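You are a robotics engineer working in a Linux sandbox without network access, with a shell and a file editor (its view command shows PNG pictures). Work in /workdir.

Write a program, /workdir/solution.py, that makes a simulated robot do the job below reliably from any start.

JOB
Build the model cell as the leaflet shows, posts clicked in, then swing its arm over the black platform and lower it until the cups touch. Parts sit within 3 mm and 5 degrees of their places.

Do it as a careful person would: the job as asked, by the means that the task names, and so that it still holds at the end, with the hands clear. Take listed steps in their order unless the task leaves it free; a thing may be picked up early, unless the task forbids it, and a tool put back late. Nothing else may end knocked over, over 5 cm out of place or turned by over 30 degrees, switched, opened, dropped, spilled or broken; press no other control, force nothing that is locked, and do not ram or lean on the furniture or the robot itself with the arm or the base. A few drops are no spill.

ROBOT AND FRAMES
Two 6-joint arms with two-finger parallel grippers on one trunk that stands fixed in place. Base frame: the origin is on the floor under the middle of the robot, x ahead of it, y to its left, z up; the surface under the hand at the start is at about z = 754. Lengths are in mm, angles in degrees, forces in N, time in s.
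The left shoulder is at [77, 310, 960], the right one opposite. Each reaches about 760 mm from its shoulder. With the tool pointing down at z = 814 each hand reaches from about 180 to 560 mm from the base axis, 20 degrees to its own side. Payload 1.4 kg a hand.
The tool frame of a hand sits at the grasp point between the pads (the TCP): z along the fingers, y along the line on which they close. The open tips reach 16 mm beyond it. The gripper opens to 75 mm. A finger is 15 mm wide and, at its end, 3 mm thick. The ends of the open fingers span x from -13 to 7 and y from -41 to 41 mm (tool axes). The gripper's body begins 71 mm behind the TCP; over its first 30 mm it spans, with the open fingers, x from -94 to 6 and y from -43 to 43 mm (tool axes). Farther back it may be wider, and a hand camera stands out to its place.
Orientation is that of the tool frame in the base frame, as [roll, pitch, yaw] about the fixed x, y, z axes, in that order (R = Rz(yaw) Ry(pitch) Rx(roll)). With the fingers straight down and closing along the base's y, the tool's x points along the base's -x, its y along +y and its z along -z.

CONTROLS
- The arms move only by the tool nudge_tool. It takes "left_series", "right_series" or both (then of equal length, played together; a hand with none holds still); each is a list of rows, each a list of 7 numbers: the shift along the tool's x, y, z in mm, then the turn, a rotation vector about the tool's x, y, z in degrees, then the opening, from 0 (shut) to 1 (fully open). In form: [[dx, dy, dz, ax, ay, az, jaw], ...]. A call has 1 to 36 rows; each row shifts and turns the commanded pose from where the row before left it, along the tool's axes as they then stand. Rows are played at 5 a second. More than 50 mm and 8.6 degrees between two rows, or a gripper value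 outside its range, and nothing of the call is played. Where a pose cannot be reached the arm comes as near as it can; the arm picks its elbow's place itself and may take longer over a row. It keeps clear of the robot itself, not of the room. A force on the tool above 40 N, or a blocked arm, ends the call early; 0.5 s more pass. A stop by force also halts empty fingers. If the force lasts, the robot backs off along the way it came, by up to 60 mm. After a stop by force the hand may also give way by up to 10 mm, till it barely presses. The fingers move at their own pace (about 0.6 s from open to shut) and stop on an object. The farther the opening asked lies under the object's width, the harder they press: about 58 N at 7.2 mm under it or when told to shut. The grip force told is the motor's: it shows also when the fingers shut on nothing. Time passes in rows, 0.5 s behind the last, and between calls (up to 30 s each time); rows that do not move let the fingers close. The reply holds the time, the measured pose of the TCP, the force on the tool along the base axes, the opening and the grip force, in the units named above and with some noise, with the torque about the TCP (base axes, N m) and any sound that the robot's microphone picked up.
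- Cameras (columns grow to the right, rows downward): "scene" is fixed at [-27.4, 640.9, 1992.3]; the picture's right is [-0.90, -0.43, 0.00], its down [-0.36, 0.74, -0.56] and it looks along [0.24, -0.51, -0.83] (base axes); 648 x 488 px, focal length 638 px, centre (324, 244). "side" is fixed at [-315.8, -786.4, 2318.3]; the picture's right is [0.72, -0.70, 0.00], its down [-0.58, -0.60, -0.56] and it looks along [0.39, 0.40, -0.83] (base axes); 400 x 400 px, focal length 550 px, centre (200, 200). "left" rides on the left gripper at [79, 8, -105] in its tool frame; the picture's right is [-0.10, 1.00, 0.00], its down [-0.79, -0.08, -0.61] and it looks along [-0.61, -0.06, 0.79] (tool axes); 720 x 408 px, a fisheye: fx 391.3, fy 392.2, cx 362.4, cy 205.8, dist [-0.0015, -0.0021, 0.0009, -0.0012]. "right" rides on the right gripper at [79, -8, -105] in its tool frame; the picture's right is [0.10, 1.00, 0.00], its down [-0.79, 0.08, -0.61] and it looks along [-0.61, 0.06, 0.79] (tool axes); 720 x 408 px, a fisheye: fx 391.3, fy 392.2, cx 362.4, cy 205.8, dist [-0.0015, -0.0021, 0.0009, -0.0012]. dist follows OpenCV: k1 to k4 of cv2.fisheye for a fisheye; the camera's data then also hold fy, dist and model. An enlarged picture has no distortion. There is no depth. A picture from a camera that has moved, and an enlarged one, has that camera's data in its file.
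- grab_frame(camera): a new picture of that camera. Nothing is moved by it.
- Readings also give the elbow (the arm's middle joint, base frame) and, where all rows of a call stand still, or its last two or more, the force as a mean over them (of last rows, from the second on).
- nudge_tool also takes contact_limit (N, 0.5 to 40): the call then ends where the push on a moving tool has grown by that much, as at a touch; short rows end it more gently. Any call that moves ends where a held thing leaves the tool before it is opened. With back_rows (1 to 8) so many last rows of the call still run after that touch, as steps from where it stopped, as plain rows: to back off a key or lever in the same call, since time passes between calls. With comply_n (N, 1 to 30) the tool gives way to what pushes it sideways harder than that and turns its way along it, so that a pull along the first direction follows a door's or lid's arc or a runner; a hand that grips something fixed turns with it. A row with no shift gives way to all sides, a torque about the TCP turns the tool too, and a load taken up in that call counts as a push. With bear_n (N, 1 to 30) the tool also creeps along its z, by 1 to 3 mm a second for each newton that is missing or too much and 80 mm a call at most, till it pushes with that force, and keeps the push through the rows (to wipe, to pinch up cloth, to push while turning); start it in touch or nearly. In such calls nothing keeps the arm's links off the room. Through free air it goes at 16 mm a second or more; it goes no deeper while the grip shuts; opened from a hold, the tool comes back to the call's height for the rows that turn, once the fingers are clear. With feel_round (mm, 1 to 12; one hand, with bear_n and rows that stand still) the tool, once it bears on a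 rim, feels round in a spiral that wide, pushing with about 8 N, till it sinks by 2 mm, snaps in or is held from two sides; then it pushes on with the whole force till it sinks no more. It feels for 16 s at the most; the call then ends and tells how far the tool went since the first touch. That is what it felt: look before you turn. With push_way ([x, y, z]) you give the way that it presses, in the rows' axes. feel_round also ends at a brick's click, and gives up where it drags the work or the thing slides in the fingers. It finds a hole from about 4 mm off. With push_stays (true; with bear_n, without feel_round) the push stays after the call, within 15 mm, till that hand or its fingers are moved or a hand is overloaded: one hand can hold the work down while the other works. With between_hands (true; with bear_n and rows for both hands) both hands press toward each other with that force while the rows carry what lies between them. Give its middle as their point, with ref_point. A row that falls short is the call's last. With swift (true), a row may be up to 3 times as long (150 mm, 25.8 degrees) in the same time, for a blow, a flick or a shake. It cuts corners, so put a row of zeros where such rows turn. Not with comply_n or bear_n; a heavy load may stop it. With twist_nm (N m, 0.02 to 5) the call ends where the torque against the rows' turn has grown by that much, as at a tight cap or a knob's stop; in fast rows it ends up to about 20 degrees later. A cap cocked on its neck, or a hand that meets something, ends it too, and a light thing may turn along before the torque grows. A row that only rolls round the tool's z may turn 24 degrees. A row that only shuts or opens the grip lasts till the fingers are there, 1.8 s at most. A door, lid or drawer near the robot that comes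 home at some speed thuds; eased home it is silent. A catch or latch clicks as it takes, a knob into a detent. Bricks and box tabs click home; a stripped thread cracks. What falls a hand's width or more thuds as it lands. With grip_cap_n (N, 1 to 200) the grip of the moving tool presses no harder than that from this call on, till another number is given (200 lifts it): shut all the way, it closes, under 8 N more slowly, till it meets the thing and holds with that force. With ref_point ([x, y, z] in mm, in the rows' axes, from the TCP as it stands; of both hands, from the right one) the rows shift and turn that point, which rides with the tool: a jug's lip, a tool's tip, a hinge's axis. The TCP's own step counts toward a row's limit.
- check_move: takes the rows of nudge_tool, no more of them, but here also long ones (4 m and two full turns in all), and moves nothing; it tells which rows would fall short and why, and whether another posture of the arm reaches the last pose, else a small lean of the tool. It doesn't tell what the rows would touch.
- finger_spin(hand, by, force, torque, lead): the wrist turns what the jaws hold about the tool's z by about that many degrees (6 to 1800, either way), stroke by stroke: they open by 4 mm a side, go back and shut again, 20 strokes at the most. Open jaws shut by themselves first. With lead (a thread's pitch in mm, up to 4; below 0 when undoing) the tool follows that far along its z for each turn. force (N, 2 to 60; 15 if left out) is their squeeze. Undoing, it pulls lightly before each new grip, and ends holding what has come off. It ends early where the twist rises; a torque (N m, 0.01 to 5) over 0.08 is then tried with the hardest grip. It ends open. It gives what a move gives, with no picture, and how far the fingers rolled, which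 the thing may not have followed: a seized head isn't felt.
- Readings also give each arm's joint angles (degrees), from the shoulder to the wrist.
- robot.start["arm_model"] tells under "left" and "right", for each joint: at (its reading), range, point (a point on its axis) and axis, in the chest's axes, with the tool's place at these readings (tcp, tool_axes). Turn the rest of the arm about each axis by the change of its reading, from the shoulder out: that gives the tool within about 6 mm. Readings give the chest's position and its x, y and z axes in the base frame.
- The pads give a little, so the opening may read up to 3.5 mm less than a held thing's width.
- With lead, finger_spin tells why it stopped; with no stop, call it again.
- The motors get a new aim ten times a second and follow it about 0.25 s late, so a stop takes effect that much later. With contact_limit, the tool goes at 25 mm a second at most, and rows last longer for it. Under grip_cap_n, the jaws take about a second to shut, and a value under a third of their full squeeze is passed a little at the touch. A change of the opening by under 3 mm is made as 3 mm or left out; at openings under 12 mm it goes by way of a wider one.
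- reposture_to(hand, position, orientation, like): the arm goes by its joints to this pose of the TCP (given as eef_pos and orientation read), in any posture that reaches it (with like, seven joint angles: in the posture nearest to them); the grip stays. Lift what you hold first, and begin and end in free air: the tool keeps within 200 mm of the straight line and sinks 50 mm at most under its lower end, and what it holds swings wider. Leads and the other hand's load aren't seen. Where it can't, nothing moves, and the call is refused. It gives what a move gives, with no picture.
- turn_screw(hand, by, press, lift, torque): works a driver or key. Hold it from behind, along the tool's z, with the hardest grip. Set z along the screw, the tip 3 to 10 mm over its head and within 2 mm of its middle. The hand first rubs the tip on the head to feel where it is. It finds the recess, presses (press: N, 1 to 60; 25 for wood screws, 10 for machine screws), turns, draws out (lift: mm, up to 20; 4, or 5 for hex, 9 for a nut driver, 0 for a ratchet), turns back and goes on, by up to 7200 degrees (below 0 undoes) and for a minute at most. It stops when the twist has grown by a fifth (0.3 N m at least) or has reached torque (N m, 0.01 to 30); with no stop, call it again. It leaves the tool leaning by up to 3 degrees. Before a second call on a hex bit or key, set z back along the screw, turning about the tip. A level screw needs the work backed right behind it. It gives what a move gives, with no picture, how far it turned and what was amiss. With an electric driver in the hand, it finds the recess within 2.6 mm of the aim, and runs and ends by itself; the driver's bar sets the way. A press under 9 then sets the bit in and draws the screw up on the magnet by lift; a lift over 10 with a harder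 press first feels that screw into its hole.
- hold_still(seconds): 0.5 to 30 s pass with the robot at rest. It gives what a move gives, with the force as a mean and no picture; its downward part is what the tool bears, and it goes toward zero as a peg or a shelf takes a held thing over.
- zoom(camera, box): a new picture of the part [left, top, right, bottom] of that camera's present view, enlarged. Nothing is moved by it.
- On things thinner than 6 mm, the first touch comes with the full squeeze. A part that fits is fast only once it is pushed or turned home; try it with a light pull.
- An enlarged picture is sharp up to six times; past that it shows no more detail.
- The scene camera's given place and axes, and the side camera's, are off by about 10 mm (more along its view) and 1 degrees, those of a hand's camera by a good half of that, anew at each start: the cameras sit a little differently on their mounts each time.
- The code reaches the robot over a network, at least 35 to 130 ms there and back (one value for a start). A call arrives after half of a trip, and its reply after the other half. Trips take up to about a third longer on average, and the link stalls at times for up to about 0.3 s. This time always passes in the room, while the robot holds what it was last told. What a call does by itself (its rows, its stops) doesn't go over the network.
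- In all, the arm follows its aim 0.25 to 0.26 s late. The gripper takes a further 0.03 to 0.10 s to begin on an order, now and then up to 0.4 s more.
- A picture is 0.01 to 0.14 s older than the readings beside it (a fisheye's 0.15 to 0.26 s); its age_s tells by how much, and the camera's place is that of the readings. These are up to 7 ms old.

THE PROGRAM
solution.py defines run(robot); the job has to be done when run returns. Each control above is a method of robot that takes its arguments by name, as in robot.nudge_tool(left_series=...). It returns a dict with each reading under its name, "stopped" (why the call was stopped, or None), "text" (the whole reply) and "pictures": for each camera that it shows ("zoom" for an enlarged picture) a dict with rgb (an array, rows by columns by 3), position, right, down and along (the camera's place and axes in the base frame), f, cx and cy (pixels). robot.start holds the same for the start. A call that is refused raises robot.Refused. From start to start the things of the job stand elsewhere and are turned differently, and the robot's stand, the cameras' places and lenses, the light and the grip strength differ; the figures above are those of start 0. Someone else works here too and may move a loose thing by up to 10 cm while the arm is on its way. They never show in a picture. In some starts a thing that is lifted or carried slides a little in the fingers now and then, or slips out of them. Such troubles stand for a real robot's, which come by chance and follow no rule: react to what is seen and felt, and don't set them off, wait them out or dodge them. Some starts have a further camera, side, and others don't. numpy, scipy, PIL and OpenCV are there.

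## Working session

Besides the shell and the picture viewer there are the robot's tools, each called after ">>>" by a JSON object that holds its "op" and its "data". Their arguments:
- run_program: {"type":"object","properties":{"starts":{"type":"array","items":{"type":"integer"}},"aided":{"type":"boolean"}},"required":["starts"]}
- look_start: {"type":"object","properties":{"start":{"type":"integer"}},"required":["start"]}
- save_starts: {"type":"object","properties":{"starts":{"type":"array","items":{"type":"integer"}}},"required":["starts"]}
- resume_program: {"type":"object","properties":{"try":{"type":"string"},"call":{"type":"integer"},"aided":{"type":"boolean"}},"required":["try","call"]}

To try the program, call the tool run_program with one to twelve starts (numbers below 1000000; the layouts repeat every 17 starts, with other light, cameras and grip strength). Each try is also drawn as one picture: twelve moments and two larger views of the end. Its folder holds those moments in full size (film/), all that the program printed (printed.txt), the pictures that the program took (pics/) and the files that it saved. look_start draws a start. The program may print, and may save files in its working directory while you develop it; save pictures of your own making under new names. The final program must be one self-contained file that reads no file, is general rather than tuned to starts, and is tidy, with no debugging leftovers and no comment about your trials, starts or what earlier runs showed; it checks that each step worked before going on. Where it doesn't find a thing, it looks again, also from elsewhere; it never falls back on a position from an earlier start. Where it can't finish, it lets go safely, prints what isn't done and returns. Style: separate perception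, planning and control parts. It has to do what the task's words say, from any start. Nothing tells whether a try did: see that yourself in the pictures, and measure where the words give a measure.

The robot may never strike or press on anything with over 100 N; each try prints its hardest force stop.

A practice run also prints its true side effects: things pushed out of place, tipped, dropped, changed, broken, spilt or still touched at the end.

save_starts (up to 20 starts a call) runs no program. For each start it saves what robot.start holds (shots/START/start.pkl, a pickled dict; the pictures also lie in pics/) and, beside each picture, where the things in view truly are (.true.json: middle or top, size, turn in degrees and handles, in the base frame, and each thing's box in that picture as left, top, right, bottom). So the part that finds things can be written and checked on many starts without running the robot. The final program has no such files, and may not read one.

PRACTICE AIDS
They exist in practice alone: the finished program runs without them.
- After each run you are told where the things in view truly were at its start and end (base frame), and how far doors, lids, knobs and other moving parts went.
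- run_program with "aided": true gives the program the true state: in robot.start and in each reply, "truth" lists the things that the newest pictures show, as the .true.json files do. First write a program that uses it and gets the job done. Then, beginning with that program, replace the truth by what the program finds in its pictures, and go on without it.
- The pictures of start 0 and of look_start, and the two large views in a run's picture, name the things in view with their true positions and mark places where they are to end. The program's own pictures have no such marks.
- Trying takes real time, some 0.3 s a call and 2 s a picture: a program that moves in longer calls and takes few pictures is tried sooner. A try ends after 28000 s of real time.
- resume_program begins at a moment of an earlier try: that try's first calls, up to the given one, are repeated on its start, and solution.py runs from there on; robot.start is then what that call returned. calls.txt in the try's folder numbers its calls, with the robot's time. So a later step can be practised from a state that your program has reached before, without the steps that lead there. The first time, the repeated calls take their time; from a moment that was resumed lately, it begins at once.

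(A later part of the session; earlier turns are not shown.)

```bash
cd /workdir && cat src/i_handling.py src/j_job.py
```

```text
# ---------------------------------------------------------------------------------------------
# Control: handling the parts and the model arm
# ---------------------------------------------------------------------------------------------

LANDING_PUSH = 18.0  # more than the friction in the model's joints and in the robot's


class Handler(Lookout):
    def __init__(self, robot):
        super().__init__(robot)
        self.misjudged = 0.0  # how much more the model arm's swing was seen to be than the hand on it told

    def pick(self, thing, plan):
        """Takes a part from where it lies; False if it was not there, or had to be laid down again for a better grip."""
        arm, kind, grip = plan.arm, thing.kind, plan.grip

        def grasp(back=0):
            turned = heading_of((inverse(thing.pose) @ plan.pose)[:, 0])
            return backed_off(thing.pose @ upright((0, 0, 0), turned - wrap(turned, kind.period)) @ grip, back)

        self.make_way(arm)
        arm.opening = plan.opening
        self.travel(arm, grasp(HOVER))
        if not self.sight(arm, thing, wide=True):
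            if len(thing.failed) > 1 or not self.survey(thing):
                self.bench.dismiss(thing)
                self.bench.missed = thing.place
            return False
        planner = Planner(arm, self.bench.solids(arm, thing))
        miss = step_between(arm.tool, grasp(HOVER))
        room = planner.room([grasp(HOVER), grasp()]) or 0
        if thing.kind is not kind or norm(miss[3:]) > 50 or norm(miss[:3]) > 25 * DEG or room < 2:
            return False
        arm.move(grasp(HOVER), grasp(42))
        before, hidden = thing.place, planner.sees(arm.tool, carry(thing.pose, kind.spheres[:, :3])) < 0.5
        if not (self.sight(arm, thing) or hidden) or norm(thing.place - before) > 6:
            arm.move(backed_off(arm.tool, 40))
            return False
        arm.move(grasp(25), grasp(8), grasp(3), grasp())
        arm.settle(grasp(), 1.5)
        arm.shut()
        if abs(arm.width + 1.5 - kind.width(grip)) > 5:
            arm.release(plan.opening)
            arm.move(grasp(42))
            return False
        self.bench.things.remove(thing)
        self.bench.vacated.append(thing)
        arm.load = Load(kind, shifted(inverse(grip), carry(inverse(arm.tool), grasp()[:3, 3]) * (1, 0, 1)), arm.width)
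        arm.move(shifted(arm.tool, kind.lift * UP), step=10)
        if not plan.direct and not (kind is LYING_POST and self.stand_up(arm)):
            self.lay_aside(arm)
            return False
        if kind is not POST:  # in the rack, the next post may hide its foot
            self.see_load(arm)
        return True

    def stand_up(self, arm):
        """Lets the table turn a post that is held crosswise, in a light grip; False if there is no room for that."""
        plan = plan_uprighting(self.bench, arm)
        if plan:
            tools, post = plan
            self.travel(arm, shifted(tools[0], 25 * UP))
            arm.move(tools[0], step=5)
            arm.shut(force=10)
            arm.move(*tools[1:], step=6)
            for _ in range(2):  # the friction of the pads holds the hand up
                arm.correct(tools[-1], most_lead=20)
            arm.shut()
            arm.load = Load(POST, inverse(tools[-1]) @ post, arm.width)
            arm.move(shifted(arm.tool, POST.lift * UP), step=10)
        return bool(plan)

    def lay_aside(self, arm):
        """Puts the held part down in the open, where it can be gripped as it should be."""
        pose, kind = plan_laying(self.bench, arm), arm.load.kind
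        tool = pose @ inverse(arm.load.pose)
        self.travel(arm, shifted(tool, 40 * UP))
        arm.move(shifted(tool, 8 * UP), shifted(tool, 3 * UP), tool)
        arm.settle(tool, 2, rounds=2)
        arm.release(min(arm.width + 16, JAW_SPAN))
        flat = Thing(CHEESE, frame((*pose[:2, 3], TABLE_Z + CHEESE_HEIGHT / 2)))
        self.bench.things.append(flat if kind is ROLLED_CHEESE else Thing(kind, pose))
        arm.move(drawn_back(tool, 50), step=8)

    def fetch(self, find, goal, approach):
        """Picks up the nearest of the parts that find() gives, in a grip that suits the goal; returns the arm."""
        for _ in range(8):
            things = sorted(find(), key=lambda thing: (thing.kind.fallen, norm(thing.place - goal[:3, 3])))
            plans = ((thing, plan_transfer(self.bench, thing, goal, approach)) for thing in things if self.confirm(thing))
            thing, plan = next((pair for pair in plans if pair[1]), (None, None))
            if not plan:
                self.bench.dismiss(*things)
            elif self.pick(thing, plan):
                return plan.arm
            else:
                thing.failed += ((plan.arm.side, plan.lean),)
        raise Missing("no part for the next step could be picked up")

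    def bring(self, arm, goal, approach, hover):
        """Carries the held part by way of one offset from the goal to another; returns the goal as it is turned."""
        kind = arm.load.kind
        put = plan_put(arm, Planner(arm, self.bench.solids(arm), kind.opening), kind, inverse(arm.load.pose), goal, approach)
        if not put:
            raise Trouble(f"the {kind.name} cannot be put down as it is held")
        self.travel(arm, shifted(put.pose, approach) @ inverse(arm.load.pose))
        tool = shifted(put.pose, hover) @ inverse(self.see_load(arm)) @ arm.tool
        arm.move(nudged(tool, 0.2 * step_between(tool, arm.tool)), tool, step=6)
        arm.settle(tool, 3, rounds=1)
        return put.pose

    def sink(self, arm, see, goal, rock, done, tries=4):
        """Sets what is seen down lightly, each time nearer to a goal just under its place; lifts it if that fails."""
        seen, clear = see(arm), 0.0
        for _ in range(tries):
            miss, aimed, held = step_between(seen, goal), arm.aimed, inverse(arm.tool) @ seen
            low = nudged(seen, miss * (0.7, 0.7, 0.7, 0.55, 0.55, 0)) @ inverse(seen) @ aimed
            low[2, 3] = arm.tool[2, 3] + miss[5]
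            down = [shifted(low, height * UP) for height in (11, 8, 5.5, 3.5, 1.5, 0)]
            around = [shifted(low, rock * level(heading)) for heading in (0, 180, 90, 270) if rock]
            arm.move(shifted(aimed, clear * UP), *down, *around, low)
            seen, clear = see(arm), 7.0
            if done(seen[:3, 3]) and abs((arm.tool @ held - seen)[2, 3]) < 2.5:
                return True
            if norm((arm.aimed - arm.tool)[:2, 3]) > 11 or seen[2, 3] - goal[2, 3] > 20:
                break
        arm.move(arm.tool, shifted(arm.tool, 16 * UP), step=5)
        return False

    def put(self, arm, goal, approach, hover, depth, rock, done):
        """Brings the held part and sinks it until it is done; a fresh start from above shows anew how it is held."""
        for _ in range(4):
            pose = self.bring(arm, goal, approach, hover)
            if self.sink(arm, self.see_load, shifted(pose, -depth * UP), rock, done):
                return pose
        raise Trouble(f"the {arm.load.kind.name} does not go into its place")

    def set_down(self, arm, goal, tolerance):
        """Sets the held part on a flat place, within a tolerance; returns the part."""
        pose = self.put(arm, goal, 25 * UP, 10 * UP, 2, 0, lambda place: norm((place - goal[:3, 3])[:2]) < tolerance)
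        return self.leave(arm, shifted(pose, (arm.tool @ arm.load.pose - pose)[:3, 3] * (1, 1, 0)))

    def gauge_post(self, arm, hole, outward):
        """Rests the held post on the plate beside a hole, which tells how far from the camera it is held."""
        self.bring(arm, frame(hole), post_approach(outward), 20 * UP + 14 * outward)
        arm.push(5, shifted(arm.tool, (PEG_LENGTH - (arm.tool @ arm.load.pose)[2, 3]) * UP))
        seen = self.see_load(arm)
        tool = seen @ inverse(arm.load.pose)
        arm.load.pose = inverse(tool) @ propped(seen, (tool @ arm.calibration.mount)[:3, 3])
        arm.move(arm.tool, shifted(arm.tool, 12 * UP), step=6)

    def set_in_hole(self, arm, hole, outward):
        """Brings the held post to a hole from the side that is free, and lets its peg sink in."""
        self.put(arm, frame(hole), post_approach(outward), 17 * UP + 3.5 * outward, -3, 3.5, lambda place: place[2] < 7)

    def let_go(self, arm):
        kind = arm.load.kind
        arm.release(arm.width + 6 if kind is POST else kind.opening)  # beside a post, a fingertip may meet the top cheese
        arm.move(shifted(arm.tool, min(kind.lift, 50) * UP))

    def leave(self, arm, pose):
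        """Lets go of the held part at this pose, and returns it."""
        thing = Thing(arm.load.kind, pose)
        self.bench.things.append(thing)
        self.let_go(arm)
        return thing

    def free_places(self, kind):
        """Poses off the plate from which such parts were taken, and where nothing stands now."""
        return [old.pose for old in reversed(self.bench.vacated) if old.kind is kind and ground_under(old.place) < 0
                and all(norm((old.place - thing.place)[:2]) > kind.opening for thing in self.bench.things)]

    def put_back(self, arm):
        """Returns the held part to a free place, or else lowers it until it touches."""
        kind = arm.load.kind
        arm.move(shifted(arm.tool, 25 * UP), step=8)
        for pose in self.free_places(kind):
            with suppress(Trouble):
                if kind is not POST:
                    return self.set_down(arm, pose, 8)
                self.set_in_hole(arm, pose[:3, 3], 0 * UP)
                return self.leave(arm, pose)
            if not arm.holding:
                return None
        arm.play(poses_between(arm.aim, shifted(arm.aim, -200 * UP), 5, 4), contact_limit=6)
        return self.let_go(arm)

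    def press_cap(self, post):
        """Presses a post that stands in its hole with the shut fingertips; returns whether it clicked."""
        plan = plan_transfer(self.bench, post, post.pose, 30 * UP)
        if not plan:
            raise Trouble("a post cannot be reached")
        arm, cap = plan.arm, shifted(plan.pose, (POST_HEIGHT + 1.5) * UP)
        tip = inverse(hand_pose((0, 0, 0), 0, plan.lean) @ frame((np.clip(0.4 * plan.lean, -4, 4), 0, -FINGER_TIP[0][2])))
        self.make_way(arm)
        arm.opening, arm.clicked = 0.0, False
        self.travel(arm, shifted(cap, 30 * UP) @ inverse(tip))
        if not self.sight(arm, post) or norm(post.place - plan.pose[:3, 3]) > 6:
            self.bench.things.remove(post)
            raise Trouble("a post does not stand in its hole")
        post.pose = plan.pose
        arm.move(shifted(cap, 15 * UP) @ inverse(tip))
        if self.sink(arm, lambda arm: self.see_tool(self.look(arm), arm) @ tip, shifted(cap, -4 * UP), 0,
                     lambda place: norm((place - cap[:3, 3])[:2]) < 1.3, tries=8):
            arm.press()
        arm.move(shifted(arm.tool, 8 * UP), shifted(arm.tool, 25 * UP))
        return arm.clicked

    def nudge(self, cheese, goal):
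        """Pushes a cheese sideways to a near place with the shut fingers; False if there is no room for that."""
        plan = plan_nudge(self.bench, cheese, (goal - cheese.place) * (1, 1, 0))
        if plan:
            arm = plan.arm
            self.make_way(arm)
            arm.opening = 0.0
            self.travel(arm, plan.start)
            self.look(arm)
            arm.settle(plan.start, 1.5)
            arm.move(plan.end, step=2.5)
            arm.settle(plan.end, 1.5, rounds=1)
            arm.move(plan.start, step=6)
        return bool(plan)

    def steer(self, plan, joint):
        """Turns the gripped model arm to the plan's end or onto something; the command leads by what its friction takes."""
        arm, bench = plan.arm, self.bench
        pose, command = model_pose(bench.setting), bench.setting
        grip, held = inverse(pose) @ arm.aimed, carry(inverse(arm.tool) @ pose, plan.point) * (1, 0, 1)
        way, moved = np.sign(plan.end - command)[joint], np.inf

        def felt():
            return model_setting(plan.point, carry(arm.tool, held)) + (self.misjudged, 0)

        bench.setting = felt()
        for _ in range(20):
            left = plan.end - bench.setting
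            touching = joint == RISE and bench.setting[RISE] < 3 and moved < 0.2
            if left[joint] * way < 0.2 or touching or norm(command - bench.setting) > 20:
                break
            step = np.clip(0.7 * left, -12, 12)
            step[joint] = way * max(way * step[joint], 0.7)
            arm.move(*(model_pose(s) @ grip for s in np.linspace(command, command + step, 6)[1:]))
            command, moved = command + step, abs(felt() - bench.setting)[joint]
            bench.setting = felt()

    def bear_down(self, arm):
        """Lowers the gripped model arm until it yields no more or pushes back; returns whether it came to rest on something."""
        heights = [np.inf, arm.tool[2, 3]]
        for _ in range(7):
            arm.move(shifted(arm.aimed, -3 * UP), step=1.5)
            heights.append(arm.tool[2, 3])
            if heights[-3] - heights[-1] < 0.8 or norm(arm.force) > LANDING_PUSH:
                return True
        return False

    def turn_model(self, joint, goal):
        """Grips the model's forearm, takes it towards a setting and lets go; returns whether its cups were felt to land."""
        plan = plan_handhold(self.bench, goal)
        if not plan:
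            raise Trouble("the model arm cannot be gripped")
        arm = plan.arm

        def grasp(back=0):
            return drawn_back(model_pose(self.bench.setting) @ plan.grip, back)

        self.make_way(arm)
        arm.opening = MODEL_OPENING
        self.travel(arm, grasp(HOVER))
        self.see_model([self.look(arm)])
        arm.move(grasp(40), grasp(10), grasp(3), grasp())
        arm.settle(grasp(), 2)
        arm.shut()
        self.steer(plan, joint)
        landed = joint == RISE and self.bench.setting[RISE] < 3.5 and self.bear_down(arm)
        arm.move(shifted(arm.tool, -2.5 * landed * UP))
        arm.release(MODEL_OPENING)
        arm.move(grasp(20), grasp(HOVER))
        felt = self.bench.setting[SWING] - self.misjudged
        self.see_model(self.views_of(carry(model_pose(self.bench.setting), WRIST), 250, (-35, 35))[1])
        self.misjudged = np.clip(self.bench.setting[SWING] - felt, -3, 3)
        return landed


# ---------------------------------------------------------------------------------------------
# The job
# ---------------------------------------------------------------------------------------------

MOST_MISHAPS, MOST_SEARCHES, MOST_CENTRINGS = 12, 3, 4
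LAYERS = [frame(DISC + (layer + 0.5) * CHEESE_HEIGHT * UP) for layer in range(KIT[akin(CHEESE)])]


class Job(Handler):
    """The leaflet's steps. Each does one piece of its work if any is left, and returns whether it is complete."""

    def __init__(self, robot):
        super().__init__(robot)
        self.centrings = MOST_CENTRINGS  # how often the stack may yet be checked between the posts
        self.landings = 0  # how often the cups were felt to land since the last swing

    def check_stack(self):
        """Counts the cheeses on the disc from two sides; one that is out of place is loose, with those above it."""
        arm, views = self.views_of(DISC + 45 * UP, 260, (-40, 40), lean=20)
        stack = [Thing(CHEESE, layer) for layer in LAYERS]
        others = [thing for thing in self.bench.things if thing.kind is not CHEESE or norm((thing.place - DISC)[:2]) > 20]
        self.bench.things = others + stack
        while stack and not (self.sight(arm, stack[-1], views) and abs(stack[-1].place[2] - LAYERS[len(stack) - 1][2, 3]) < 8):
            self.bench.things.remove(stack.pop())
        sound, tolerance = True, 8 if self.bench.built(POST) else 2.3  # the posts centre a stack as they go in
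        for cheese in stack:
            self.sight(arm, cheese, views)
            cheese.built = sound = sound and norm((cheese.place - DISC)[:2]) < tolerance
        self.bench.take_stock(views)

    def stack_cheeses(self):
        def strays():
            near = [cheese for cheese in self.bench.loose(*akin(CHEESE)) if norm((cheese.place - DISC)[:2]) < 62]
            return sorted(near, key=lambda cheese: -cheese.place[2])

        missing = LAYERS[len(self.bench.built(CHEESE)):]
        if missing and len(strays()) > 1:
            for aside in self.free_places(CHEESE)[:1]:
                self.set_down(self.fetch(lambda: strays()[:1], aside, 25 * UP), aside, 8)
        elif missing:
            arm = self.fetch(lambda: strays() or self.search(CHEESE), missing[0], 25 * UP)
            cheese = self.set_down(arm, missing[0], 1.0)
            cheese.built = self.sight(arm, cheese) and norm((cheese.place - missing[0][:3, 3]) / (1, 1, 3)) < 1.8
            if len(missing) == 1 or not cheese.built:
                self.check_stack()
        return not missing

    def fit_posts(self):
        for hole in HOLES:
            post = next((thing for thing in self.bench.things if thing.kind is POST and norm(thing.place - hole) < 6), None)
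            if post is None:
                outward = unit(hole - DISC)
                arm = self.fetch(lambda: self.search(POST), frame(hole), post_approach(outward))
                self.gauge_post(arm, hole, outward)
                arm.clicked = False
                self.set_in_hole(arm, hole, outward)
                if not arm.clicked:
                    arm.press()
                if not arm.clicked and norm(self.see_load(arm)[:3, 3] - hole) > 7:
                    raise Trouble("a post has missed its hole")
                self.leave(arm, frame(hole)).built = arm.clicked
                return False
            if not post.built:
                if not any(self.press_cap(post) for _ in range(3)):
                    print("A post was pressed hard, but was not heard to click.")
                post.built = True
        return True

    def centre_stack(self):
        """Pushes back a cheese that the work on the posts has shifted towards a gap between them."""
        if self.centrings:
            self.centrings -= 1
            arm, views = self.views_of(DISC + 45 * UP, 260, (-40, 40), lean=20)
            off = [cheese for cheese in self.bench.built(CHEESE)
                   if self.sight(arm, cheese, views) and norm((cheese.place - DISC)[:2]) > 2.4]
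            if off and self.centrings and self.nudge(off[-1], DISC):
                return False
            if off:
                print("A cheese may sit too far from the middle of the disc.")
            self.centrings = 0
        return True

    def seat_platform(self):
        if not self.bench.built(PLATFORM):
            seat = upright(NEST + PLATFORM_SIZE[2] / 2 * UP, NEST_HEADING + 90)
            arm = self.fetch(lambda: self.search(PLATFORM), seat, 30 * UP)
            seat = self.put(arm, seat, 30 * UP, 15 * UP, 3, 3.5, lambda place: place[2] < PLATFORM_SIZE[2] / 2 + 2.5)
            arm.move(arm.tool)
            platform = self.leave(arm, seat)
            seen = self.sight(arm, platform)
            if not seen:
                arm, views = self.views_of(NEST, 260, (-40, 40))
                seen = self.sight(arm, platform, views)
            miss = step_between(platform.pose, seat)
            platform.built = seen and norm(miss[3:]) < 2.5 and norm(miss[:3]) < 3 * DEG
        return bool(self.bench.built(PLATFORM))

    def swing_arm(self):
        swing, rise = self.bench.setting
        if abs(swing) > 2.5:
            self.landings = 0
            self.turn_model(SWING, vec(0, rise))
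            return False
        return True

    def lower_arm(self):
        rise = self.bench.setting[RISE]
        if not self.landings or rise > 1.75 * self.landings:
            self.landings = self.landings + 1 if self.turn_model(RISE, vec(0, min(0.5, rise - 1))) else 0
            return False
        return True

    def free_hands(self):
        """Puts down what is still held; returns the places over which something was lost."""
        lost = []
        for arm in self.arms:
            if arm.holding:
                self.put_back(arm)
            if arm.load:
                lost.append(arm.tool[:3, 3] * (1, 1, 0))
                arm.load = None
            if 3 < arm.width and arm.opening == 0:
                arm.release(min(arm.width + 24, JAW_SPAN))
                arm.move(drawn_back(arm.tool, 60))
        return lost

    def recover(self):
        """Frees the hands after a mishap and finds out what it has changed."""
        for place in self.free_hands():
            self.bench.missed = place
            self.bench.take_stock(self.views_of(place, 320, (-30, 30))[1])
        if len(self.bench.built(POST)) < len(HOLES):
            self.check_stack()
        self.make_way()
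        self.bench.take_stock(self.fixed_views())


def run(robot):
    job = Job(robot)
    steps = [("stack the cheeses", job.stack_cheeses), ("click the posts in", job.fit_posts),
             ("centre the stack", job.centre_stack), ("seat the platform", job.seat_platform),
             ("swing the arm", job.swing_arm), ("lower the arm", job.lower_arm)]
    left, mishaps = steps, []
    try:
        job.get_bearings()
        for _ in range(50):
            try:
                left = list(steps)
                while left and left[0][1]():
                    left.pop(0)
            except (Trouble, robot.Refused) as mishap:
                mishaps.append(mishap)
                if len(mishaps) > MOST_MISHAPS or sum(isinstance(past, Missing) for past in mishaps) == MOST_SEARCHES:
                    raise
                with suppress(Trouble):
                    job.recover()
            if not left:
                break
    except (Trouble, robot.Refused) as mishap:
        print("Stopped:", mishap)
    with suppress(Trouble, robot.Refused):
        job.free_hands()
    for arm in job.arms:
        with suppress(Trouble, robot.Refused):
            job.park(arm)
    print("Not done: " + ", ".join(name for name, _ in left) if left else "The cell is built and its arm is lowered.")
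```

```bash
cd /workdir && cat src/f_planning.py src/z_dev.py
```

```text
# ---------------------------------------------------------------------------------------------
# Planning: hand poses, and free ways between them
# ---------------------------------------------------------------------------------------------

TRAVEL_MARGINS = (28.0, 0.2), (14.0, 0.04)  # in mm, and how fast a way is to widen to that
JOINT_MARGIN = 3 * DEG
LEAST_ELBOW = 30 * DEG  # short of this the arm is nearly stretched out
HOVER = 80.0
MODEL_OPENING = 46.0
SPHERES_EXCESS = 2.0  # by so much the hand's spheres stand out from the fingers
MARKS = np.array([(0, 0, 60), (90, 0, -110), (-44, 0, -230)], float)


def grip_on(kind, lean):
    """The tool's pose in the axes of a part that it holds with this lean."""
    depth = kind.depth - 5.5 * abs(np.sin(lean * DEG))
    tip = vec(-depth * np.tan((24 - lean) * DEG), 0, kind.hold - depth)
    return hand_pose(tip, 0, lean) @ frame((0, 0, -FINGER_TIP[0][2]))


def backed_off(tool, distance):
    """The tool drawn back between straight up and its own axis, so that its camera sees where it was."""
    return shifted(tool, distance * unit(UP - tool[:3, 2]))


def looking_at(point, heading, lean, distance):
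    """A tool pose whose camera sees the point above the fingertips."""
    return hand_pose(point, heading, lean) @ frame(-distance * vec(-0.45, 0, 0.89) - vec(79, 0, -105))


def link_spheres(posture):
    """The wrist's motors, the forearm and the elbow."""
    _, _, elbow, wrist, motor, _ = posture.points
    ahead = unit(wrist - elbow)
    above = np.cross(ahead, posture.axes[2])
    spheres = [(*motor + 15 * unit(motor - posture.points[5] + posture.tool[:3, 2] * 35), 45), (*wrist, 42), (*elbow, 60)]
    return np.array(spheres + [(*elbow + k * (wrist - elbow) + 55 * (1 - k) * above, 42) for k in (0.25, 0.5, 0.75)])


class Planner:
    """Judges postures of one arm among fixed solids: with its hand as it is, or empty and opened to a width."""

    def __init__(self, arm, solids, width=None):
        self.calibration = arm.calibration
        self.things, self.ground = Obstacles(solids), Obstacles(GROUND)
        self.spheres = hand_spheres(width or max(arm.width, arm.opening))
        self.own = slice(len(self.spheres))
        if arm.load and not width:
            held = arm.load.kind.spheres
            self.spheres = np.vstack([self.spheres, np.c_[carry(arm.load.pose, held[:, :3]), held[:, 3]]])
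        self.limits = arm.chain.limits + [[JOINT_MARGIN], [-JOINT_MARGIN]]
        self.limits[0, 2] = LEAST_ELBOW

    def reach(self, tool, near=None):
        """The joint angles for a tool pose, or None."""
        if near is None:
            chain = self.calibration.chain
            bearing = heading_of(carry(inverse(self.calibration.base), tool[:3, 3]) - chain.points[0])
            near = vec(bearing * chain.axes[0, 2], 35, 80, 55, 90, 0) * DEG
        angles = self.calibration.solve(tool, near)
        return angles if angles is not None and np.all((angles > self.limits[0]) & (angles < self.limits[1])) else None

    def clearance(self, angles, working=False):
        """The least gap between the arm and anything else; at work, fingertips and load may come down to the ground."""
        posture = self.calibration.posture(angles)
        hand = np.c_[carry(posture.tool, self.spheres[:, :3]), self.spheres[:, 3]]
        upper_arm = Obstacles([rod(posture.points[0] - 60 * UP, posture.points[2], 48)])
        grazing = working and self.ground.gap(hand[self.own]) > -2.5
        return min(self.things.gap(np.vstack([hand, link_spheres(posture)])), upper_arm.gap(hand),
                   self.ground.gap(hand[self.spheres[:, 2] < -30] if grazing else hand))

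    def room(self, tools):
        """The least clearance at work in a row of tool poses, or None if one is out of reach."""
        angles, gaps = None, []
        for tool in tools:
            angles = self.reach(tool, angles)
            if angles is None:
                return None
            gaps.append(self.clearance(angles, working=True))
        return min(gaps)

    def sees(self, tool, points):
        """The share of these points that the camera has in view."""
        camera = tool @ self.calibration.mount
        _, down, along = carry(inverse(camera), points).T
        return np.mean((abs(down) < 0.53 * along) & ~self.things.hide(points, camera[:3, 3]))

    def marks(self, angles):
        return carry(self.calibration.posture(angles).tool, MARKS)

    def route(self, start, goal):
        """Postures that lead from start to goal, with a wide margin where there is room for it."""
        for margin, widening in TRAVEL_MARGINS:
            route = self.route_within(start, goal, margin, widening)
            if route:
                return route
        raise Trouble("no free way for the hand")

    def route_within(self, start, goal, margin, widening):
        """A route, or None; near its two ends it may be as tight as they are."""
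        ends = [(self.marks(angles), self.clearance(angles)) for angles in (start, goal)]

        def spare(angles):
            marks = self.marks(angles)
            allowed = [gap - 2 + widening * np.linalg.norm(marks - at, axis=1).max() for at, gap in ends]
            return self.clearance(angles) - min(margin, *allowed)

        def free(a, b):
            length = 1.3 * np.linalg.norm(self.marks(a) - self.marks(b), axis=1).max() + 1
            done = 0
            while done < length:
                gap = spare(a + (b - a) * done / length)
                if gap < 0:
                    return False
                done += max(gap, 8)
            return True

        nodes, verdicts, random = [start, goal], {}, np.random.default_rng(0)
        for end in (start, goal):
            tool = self.calibration.posture(end).tool
            ways_out = (self.reach(away, end) for away in (drawn_back(tool, HOVER), shifted(tool, HOVER * UP)))
            nodes += [angles for angles in ways_out if angles is not None]
        for scatter in (0.3, 0.5, 0.8, 1.0, 1.0, 1.3, 1.3):
            marks = np.array([self.marks(angles) for angles in nodes])
            lengths = np.linalg.norm(marks[:, None] - marks, axis=-1).mean(-1) + 40
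            while True:
                for (a, b), passable in verdicts.items():
                    if not passable:
                        lengths[a, b] = lengths[b, a] = 0
                distances, before = dijkstra(lengths, indices=1, return_predecessors=True)
                if np.isinf(distances[0]) or len(verdicts) > 12 * len(nodes):
                    break
                way = [0]
                while way[-1] != 1:
                    way.append(before[way[-1]])
                for a, b in zip(way, way[1:]):
                    if (a, b) not in verdicts:
                        verdicts[a, b] = free(nodes[a], nodes[b])
                    if not verdicts[a, b]:
                        break
                else:
                    return [nodes[k] for k in way]
            for share in np.clip(random.uniform(-0.3, 1.3, 90), 0, 1):
                noise = scatter * random.normal(0, vec(16, 16, 20, 18, 12, 20) * DEG)
                angles = np.clip(start + share * (goal - start) + noise, *self.limits)
                if spare(angles) > 4:
                    nodes.append(angles)
        return None


Choice = namedtuple("Choice", "score pose")
Transfer = namedtuple("Transfer", "score arm lean grip opening pose direct")
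Nudge = namedtuple("Nudge", "score arm start end")
Handhold = namedtuple("Handhold", "score arm point grip end")


def best_turn(arm, planner, kind, pose, grip, way):
    """Of the poses that a part's symmetry allows, the one with the most room on a way and the best sight at its start."""
    choices = []
    for angle in np.arange(0, 360, kind.period):
        part = pose @ upright((0, 0, 0), angle)
        tools = way(part @ grip)
        turned = abs(wrap(heading_of(np.cross(tools[0][:3, 1], UP)) - heading_of(pose[:3, 3] - arm.foot)))
        room = planner.room(tools) if turned < 118 else None
        if room is not None and room > 2:
            sight = planner.sees(tools[0], carry(part, kind.spheres[:, :3]))
            choices.append(Choice(30 * np.log(min(room, 30)) - turned / 10 + 80 * sight ** 2, part))
    return max(choices, key=lambda choice: choice.score, default=None)


def post_approach(outward):
    return 30 * UP + 16 * outward


def plan_put(arm, planner, kind, grip, goal, approach):
    return best_turn(arm, planner, kind, goal, grip, lambda tool: [
        tool, shifted(tool, approach), shifted(tool, kind.lift * UP)])


def plan_pick(arm, planner, thing, grip):
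    return best_turn(arm, planner, thing.kind, thing.pose, grip, lambda tool: [
        backed_off(tool, HOVER), backed_off(tool, HOVER / 2), tool, shifted(tool, thing.kind.lift * UP)])


def plan_transfer(bench, thing, goal, approach):
    """Chooses the arm and the grip for taking a part and putting it directly at the goal, or None.

    A toppled part is only taken; so is one that is hemmed in, with any grip and the fingers just open enough,
    or else by its top, with one finger over the plate's edge.
    """
    kind = thing.kind

    def best(grips, direct, narrow, shifts=(0 * UP,)):
        plans = []
        for arm, shift, ((heading, lean), cost) in product(bench.arms, shifts, grips.items()):
            grip = upright(shift, heading) @ grip_on(kind, lean)
            opening = kind.width(grip) + 10 if narrow else kind.opening
            planner = Planner(arm, bench.standing(thing), opening)
            put = plan_put(arm, planner, kind, grip, goal, approach) if direct else Choice(0, None)
            pick = put and plan_pick(arm, planner, thing, grip)
            if pick:
                score = pick.score + put.score - cost - 8 * thing.failed.count((arm.side, lean)) ** 2
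                plans.append(Transfer(score, arm, lean, grip, opening, pick.pose, direct))
        return max(plans, key=lambda plan: plan.score, default=None)

    plan = best(kind.grips, not kind.fallen, False)
    if plan or kind is POST:
        return plan
    if kind is LYING_POST:
        return best(grips_at((0, 180), range(-45, 61, 15)), False, True, box_corners(range(0, 101, 20), [0], [0]))
    return best(STEEP_GRIPS | kind.grips, False, True) or best(kind.grips, False, False, [10.5 * UP])


def plan_nudge(bench, cheese, way):
    """Chooses the arm, and the poses between which its shut fingers push a cheese by a short level way, or None."""
    ahead, spheres, plans = unit(way), hand_spheres(0), []
    body = Obstacles(placed_at(upright(cheese.place, heading_of(way)), [CHEESE.solid]))
    for arm, turned, lean in product(bench.arms, range(-180, 180, 15), (0, 15, 30, 45, 55)):
        tool = hand_pose(cheese.place - 60 * ahead, heading_of(way) + turned, lean) @ frame((0, 0, -FINGER_TIP[0][2]))
        for _ in range(3):
            tool = shifted(tool, body.gap(np.c_[carry(tool, spheres[:, :3]), spheres[:, 3]]) * ahead)
        start, end = shifted(tool, -22 * ahead), shifted(tool, way + SPHERES_EXCESS * ahead)
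        room = Planner(arm, bench.standing(cheese), 1).room([start, end]) or 0
        if room > 2:
            plans.append(Nudge(30 * np.log(min(room, 15)) - 15 * abs(np.sin(turned * DEG)) - lean / 5, arm, start, end))
    return max(plans, key=lambda plan: plan.score, default=None)


def plan_search(bench):
    """Points whose pictures cover the table, those first that are nearest to where a part last went missing."""
    points = bench.missed * (1, 1, 0) + box_corners(range(-480, 481, 120), range(-1280, 1281, 320), [0])
    ahead, aside, _ = carry(inverse(bench.chest), points).T
    return sorted(points[(190 < ahead) & (ahead < 720) & (abs(aside) < 660)], key=lambda point: norm(point - bench.missed))


def open_spots(bench, arm):
    """Places on the bare table with room around them, those nearest to the hand first."""
    things = Obstacles(bench.solids(arm))
    spots = [carry(bench.chest, (x, y, 0)) * (1, 1, 0) + TABLE_Z * UP for x, y in product(range(280, 600, 50), range(-420, 421, 60))]
    spots = [spot for spot in spots if 220 < norm((spot - arm.foot)[:2]) < 600
             and ground_under(spot + ring(45, 0, 8)).max() < 0 and things.gap(np.r_[spot + 20 * UP, 0][None]) > 55]
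    return sorted(spots, key=lambda spot: norm(spot - arm.tool[:3, 3]))


def plan_uprighting(bench, arm):
    """Tool poses that drag a post's peg over the table, till the post has turned from across the fingers into line with them.

    Returns them with the post's last pose, or None; also where it is not held by its cap.
    """
    planner = Planner(arm, bench.solids(arm), arm.width)
    pose = arm.load.pose @ LYING
    if norm(carry(pose, POST.hold * UP)) > 18:
        return None
    leans = np.linspace(np.arctan2(-pose[0, 2], -pose[2, 2]) / DEG, 5, 11)
    tilts = np.clip(leans[0] - leans + 3 * np.sign(leans[0]), -38, 38)
    for spot, aside in product(open_spots(bench, arm), (0, 30, -30, 60, -60, 90, -90, 120, -120)):
        start = upright(spot, heading_of(spot - arm.foot) + aside)
        posts = [start @ frame((0.5 * (lean - leans[0]), 0, 0), turn(-SIDEWAYS * tilt * DEG)) @ frame(PEG_LENGTH * UP)
                 for lean, tilt in zip(leans, tilts)]
        tools = [post @ hand_pose(POST.hold * UP, 0, lean) @ frame(-carry(pose, POST.hold * UP)) for post, lean in zip(posts, leans)]
        if (planner.room([shifted(tools[0], 25 * UP), *tools[::2]]) or 0) > 15:
            return tools, posts[-1]
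    return None


def easy_to_take(bench, thing):
    """Whether there is ample room for one of the grips that suit a part best."""
    kind = thing.kind
    solids = [solid._replace(radius=solid.radius + 8) for solid in bench.standing()]
    return any(plan_pick(arm, Planner(arm, solids, kind.opening), thing, upright((0, 0, 0), heading) @ grip_on(kind, lean))
               for arm, ((heading, lean), cost) in product(bench.arms, kind.grips.items()) if cost < 100)


def plan_laying(bench, arm):
    """A pose in the open for the held part; a cheese on its rim is tipped so far that it falls flat."""
    planner, kind = Planner(arm, bench.solids(arm), arm.width + 16), arm.load.kind
    choices = []
    for rank, spot in enumerate(open_spots(bench, arm)[:15]):
        for heading, tilt in product(range(0, 360, 30), (50, -50) if kind is ROLLED_CHEESE else [0]):
            part = upright(spot, heading) @ frame((0, 0, 0), turn(SIDEWAYS * tilt * DEG))
            part[2, 3] += TABLE_Z + 1.5 - carry(part, kind.corners)[:, 2].min()
            tool = part @ inverse(arm.load.pose)
            points = carry(part, kind.spheres[:, :3])
            turned = abs(wrap(heading_of(np.cross(tool[:3, 1], UP)) - heading_of(spot - arm.foot)))
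            if turned < 100 and ground_under(points).max() < 0 and planner.things.gap(np.c_[points, kind.spheres[:, 3]]) > 35:
                room = planner.room([tool, drawn_back(tool, 50), shifted(tool, 40 * UP)]) or 0
                if room > 8:
                    choices.append(Choice(min(room, 25) - rank - turned / 5 - 40 * tool[2, 2], part))
    if not choices:
        raise Trouble(f"there is no room to lay the {kind.name} down")
    poses = [pose for _, pose in sorted(choices, key=lambda choice: -choice.score)]
    return next((pose for pose in poses if kind is not LYING_POST or easy_to_take(bench, Thing(kind, pose))), poses[0])


def drawn_back(tool, distance):
    return tool @ frame((0, 0, -distance))


def plan_handhold(bench, goal):
    """Chooses the grip on the model's forearm that takes it farthest towards a setting, or None."""
    settings = np.linspace(bench.setting, goal, 8)
    beyond = 8 * unit(goal - bench.setting)
    plans = []
    for arm in bench.arms:
        planners = [Planner(arm, bench.standing(model=model_solids(s)[:-1]), MODEL_OPENING) for s in settings]
        for along, heading, lean, roll in product((55, 75, 95), (0, 180), range(-30, 61, 15), (0, 25, -25, 50, -50)):
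            point = ELBOW + along * FOREARM
            grip = frame(point, turn(FOREARM * roll * DEG)) @ drawn_back(hand_pose((0, 0, 0), heading, lean), 4)
            rooms = []
            for planner, setting in zip(planners, settings):
                tool = model_pose(setting) @ grip
                room = planner.room([tool, drawn_back(tool, HOVER / 2), drawn_back(tool, HOVER)])
                if (room or 0) < 4 or planner.reach(model_pose(setting + beyond) @ grip) is None:
                    break
                rooms.append(room)
            if len(rooms) > 1:
                score = 40 * len(rooms) + 20 * np.log(min(*rooms, 15)) + along / 4 - abs(roll) / 5
                plans.append(Handhold(score, arm, point, grip, settings[len(rooms) - 1]))
    return max(plans, key=lambda plan: plan.score, default=None)




# ---- development hooks (not part of the final program) ----
import copy as _copy, time as _time, traceback as _tb, pickle as _pk, os as _os
np.set_printoptions(precision=2, suppress=True, linewidth=220)
_MOST, _TROUBLES = 560, 6
_out = open('out.txt', 'w', buffering=1); _t0 = _time.time(); _n = {'call': 0, 'fit': 0}; _rec = []
def _log(*a): print('%6.1f c%d' % (_time.time() - _t0, _n['call']), *a, file=_out)
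def _kname(k): return next(n.lower() for n, v in globals().items() if v is k)
def _hl(T):
    return 'p%s h%.0f l%.0f' % (T[:3, 3].round(1), heading_of(np.cross(T[:3, 1], UP)), np.degrees(np.arctan2(T[:3, 2] @ unit(np.cross(T[:3, 1], UP)), -T[2, 2])))
class _Spy:
    def __init__(s, r): s._r = r; s.start = r.start; _n['truth'] = r.start.get('truth'); _truth('x', UP)
    def __getattr__(s, k):
        f = getattr(s._r, k)
        if k == 'Refused': return f
        def g(**kw):
            _n['call'] in _states or _snap(); _n['call'] += 1
            if _n['call'] > _MOST or _n.get('troubles', 0) > _TROUBLES: raise RuntimeError('dev cap')
            r = f(**kw)
            for p in r.get('pictures', {}).values(): p['_call'] = _n['call']
            if r.get('truth'): _n['truth'] = r['truth']
            return r
        return g
def _wrap(owner, name, after):
    f = owner[name] if isinstance(owner, dict) else getattr(owner, name)
    def g(*a, **k):
        t = _time.time(); r = f(*a, **k); after(r, _time.time() - t, *a, **k); return r
    owner.__setitem__(name, g) if isinstance(owner, dict) else setattr(owner, name, g)
_vi = View.__init__
def _view_init(s, p): _vi(s, p); s.picture = p
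View.__init__ = _view_init
def _after_play(r, t, arm, poses, rest=2, **o):
    e = step_between(arm.aim, arm.reading)
    extra = [l[:130] for l in arm.reply['text'].splitlines() if not l.startswith(('left_', 'right_', 'chest', 'time_s', 'left joints', 'right joints'))]
    _log('   play', arm.side[0], len(poses), o or '', _hl(arm.tool), 'err', e[3:].round(1), 'r%.1f' % (norm(e[:3]) / DEG), 'F', arm.force.round(0), 'w', arm.width, *extra)
    _rec.append(dict(what='play', call=_n['call'], side=arm.side, aim=arm.aim, angles=arm.angles, reply={k: v for k, v in arm.reply.items() if k.startswith(arm.side)}))
_wrap(Arm, 'play', _after_play)
def _draw(view, edges, pose):
    im = np.ascontiguousarray(cv2.resize(view.picture['rgb'], None, fx=2, fy=2, interpolation=cv2.INTER_CUBIC)); tc = inverse(view.pose) @ pose
    for e in edges:
        l = carry(tc, e.points); px = view.pixels(l)
        for p in px[view.shows(px) & (l[:, 2] > 0)]: cv2.circle(im, tuple(np.round((p * 2 - .5) * 8).astype(int).tolist()), 8, (0, 255, 0), -1, cv2.LINE_AA, 3)
    return im
def _after_locate(r, t, view, expected, cov, obstacles):
    view.plate = plate_outline(view.pose[:3, 3], obstacles) if r else []
    d = (view.pose @ frame((0, 0, 130)))[:3, 3] - (expected @ frame((0, 0, 130)))[:3, 3]
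    _log('  plate', 'sh %.2f n %d rot %s tcp %s' % (r.share, r.count, (r.x[:3] / DEG).round(2), d.round(1)) if r else None)
    _rec.append(dict(what='plate', call=_n['call'], pose=view.pose, expected=expected, cov=cov, obstacles=vars(obstacles)))
_wrap(globals(), 'locate_camera', _after_locate)
def _truth(name, place):
    T = _n.get('truth') or []; T = T['things'] if isinstance(T, dict) else T
    for t in T:
        if t['name'] == 'model arm turret': _n['pivot'] = vec(*t['pivot'][:2], 754)
    if 'pivot' not in _n: return ''
    near = [(np.array(t['centre']) - _n['pivot'] - (55 * UP - 1 if name == 'post' else 0) * UP, t.get('yaw')) for t in T if name.split()[-1] in t['name']]
    return 'TRUE %s %s' % min(near, key=lambda p: norm(p[0] - place)) if near else ''
def _after_measure(r, t, views, shape, guess, prior, obstacles, *a, **k):
    _n.setdefault('fits', []).append(r)
_wrap(globals(), 'measure', _after_measure)
def _report(what, pose, views, kind, guess, obstacles, **more):
    fits, _n['fits'] = _n['fits'], []; v = views[-1]; shown = pose if pose is not None else fits[0][0]
    _log('  ' + what, _kname(kind), pose is not None and pose[:3, 3].round(1), 'h%.0f' % heading_of(shown[:, 0]), 'tilt', (shown[:2, 2] / DEG).round(1), 'd', (step_between(guess, shown) / [DEG, DEG, DEG, 1, 1, 1]).round(1),
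         *['%s%.2f/%d' % ('*' * (p is pose), f.share, f.count) for p, f in sorted(fits, key=lambda x: -x[1].share)[:3]], _truth(kind.name, shown[:3, 3]))
    _rec.append(dict(what=what, call=_n['call'], kind=_kname(kind), calls=[x.picture.get('_call') for x in views], poses=[x.pose for x in views], guess=guess, result=pose, obstacles=vars(obstacles), hidden=[np.packbits(x.hidden) for x in views], **more))
    edges = [e._replace(points=carry(shown, e.points)) for e in kind.outline(carry(inverse(shown), v.pose[:3, 3]))] + getattr(v, 'plate', [])
    cv2.imwrite('fit_%03d.jpg' % _n['call'], _draw(v, edges, np.eye(4))[..., ::-1], [1, 80])
_wrap(globals(), 'measure_resting', lambda r, t, views, thing, ob, wide: _report('resting', r and r.pose, views, (r or thing).kind, thing.pose, ob, wide=wide))
_wrap(globals(), 'measure_held', lambda r, t, view, kind, guess, ob: _report('held', r, [view], kind, guess, ob))
_wrap(Planner, 'route', lambda r, t, s, a, b: _log('  route', len(r), 'clear %.0f..%.0f' % (s.clearance(a), s.clearance(b)), 'q', (b / DEG).round(), 't%.1f' % t))
_wrap(globals(), 'plan_transfer', lambda r, t, s, th, *a: _log(' plan', _kname(th.kind), th.place.round(), r and (round(r.score), r.arm.side, r.lean, round(heading_of(r.pose[:, 0])), round(r.opening)), 't%.1f' % t))
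_wrap(globals(), 'plan_handhold', lambda r, t, b, goal: _log(' handhold', goal, r and (round(r.score), r.arm.side, r.point.round(), _hl(r.grip), r.grip[2, 1].round(2), r.end), 't%.1f' % t))
def _after_model(r, t, views, guesses, sigma):
    _log('  model', r, 'guesses', len(guesses), guesses[0], 'TRUE', [x.get('now') for x in (_n.get('truth') or []) if 'now' in x]); v = views[-1]; pose = model_pose(guesses[0] if r is None else r)
    edges = [e._replace(points=carry(pose, e.points)) for e in model_outline(carry(inverse(pose), v.pose[:3, 3]))] + getattr(v, 'plate', [])
    cv2.imwrite('fit_%03d.jpg' % _n['call'], _draw(v, edges, np.eye(4))[..., ::-1], [1, 80])
_wrap(globals(), 'measure_model', _after_model)
_wrap(globals(), 'model_setting', lambda r, *a: _log('  setting', r))
_wrap(Bench, 'take_stock', lambda r, t, s, v: _n.__setitem__('fits', []) or _log(' stock', [(_kname(x.kind)[:2], *x.place[:2].round().tolist()) for x in s.things if not x.built], 't%.1f' % t))
_ti = Trouble.__init__
def _trouble(s, *a): _ti(s, *a); _n['troubles'] = _n.get('troubles', 0) + 1; _log('TROUBLE', type(s).__name__, *a); print('c%d' % _n['call'], *a)
Trouble.__init__ = _trouble
_states = {}
def _plain(o):
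    if isinstance(o, _Spy): return ('robot',)
    if isinstance(o, Kind): return ('kind', _kname(o))
    if isinstance(o, tuple) and hasattr(o, '_fields'): return ('nt', type(o).__name__, [_plain(x) for x in o])
    if isinstance(o, Job): o = _copy.copy(o); del o.arms
    if type(o).__name__ in ('Job', 'Arm', 'Chain', 'Calibration', 'Bench', 'Thing', 'Load'):
        return ('obj', type(o).__name__, {k: _plain({a: b for a, b in v.items() if a != 'pictures'} if k == 'reply' else v) for k, v in vars(o).items()})
    if isinstance(o, (list, tuple)): return (type(o).__name__, [_plain(x) for x in o])
    if isinstance(o, dict): return ('dict', {k: _plain(v) for k, v in o.items()})
    return ('raw', o.copy() if isinstance(o, np.ndarray) else o)
def _alive(p, robot):
    t = p[0]
    if t == 'robot': return robot
    if t == 'kind': return globals()[p[1].upper().replace(' ', '_')]
    if t == 'nt': return globals()[p[1]](*[_alive(x, robot) for x in p[2]])
    if t == 'obj':
        o = object.__new__(globals()[p[1]]); vars(o).update({k: _alive(v, robot) for k, v in p[2].items()})
        if p[1] == 'Job': o.arms = o.bench.arms
        return o
    if t in ('list', 'tuple'): return {'list': list, 'tuple': tuple}[t](_alive(x, robot) for x in p[1])
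    if t == 'dict': return {k: _alive(v, robot) for k, v in p[1].items()}
    return p[1]
_wrap(Job, '__init__', lambda r, t, s, robot: _n.__setitem__('job', s))
def _snap(*a, **k): _states[_n['call']] = _pk.dumps(_plain(_n['job']))
_pl = Arm.play
def _play(s, *a, **k): _snap(); return _pl(s, *a, **k)
Arm.play = _play
_run = run
def run(robot):
    robot = _Spy(robot)
    try:
        if '_STATE' in globals():
            _n['call'] = _CALL; _n['job'] = _alive(_pk.loads(_STATE), robot); experiment(_n['job'])
        elif 'experiment' in globals(): experiment(Job(robot))
        else: _run(robot)
    except Exception as e: _log('CRASH', repr(e), '' if 'dev cap' in repr(e) else _tb.format_exc()[-900:]); print('CRASH', repr(e))
    _snap(); _log('end'); _pk.dump(_rec, open('rec.pkl', 'wb')); _pk.dump(_states, open('states.pkl', 'wb'))
```

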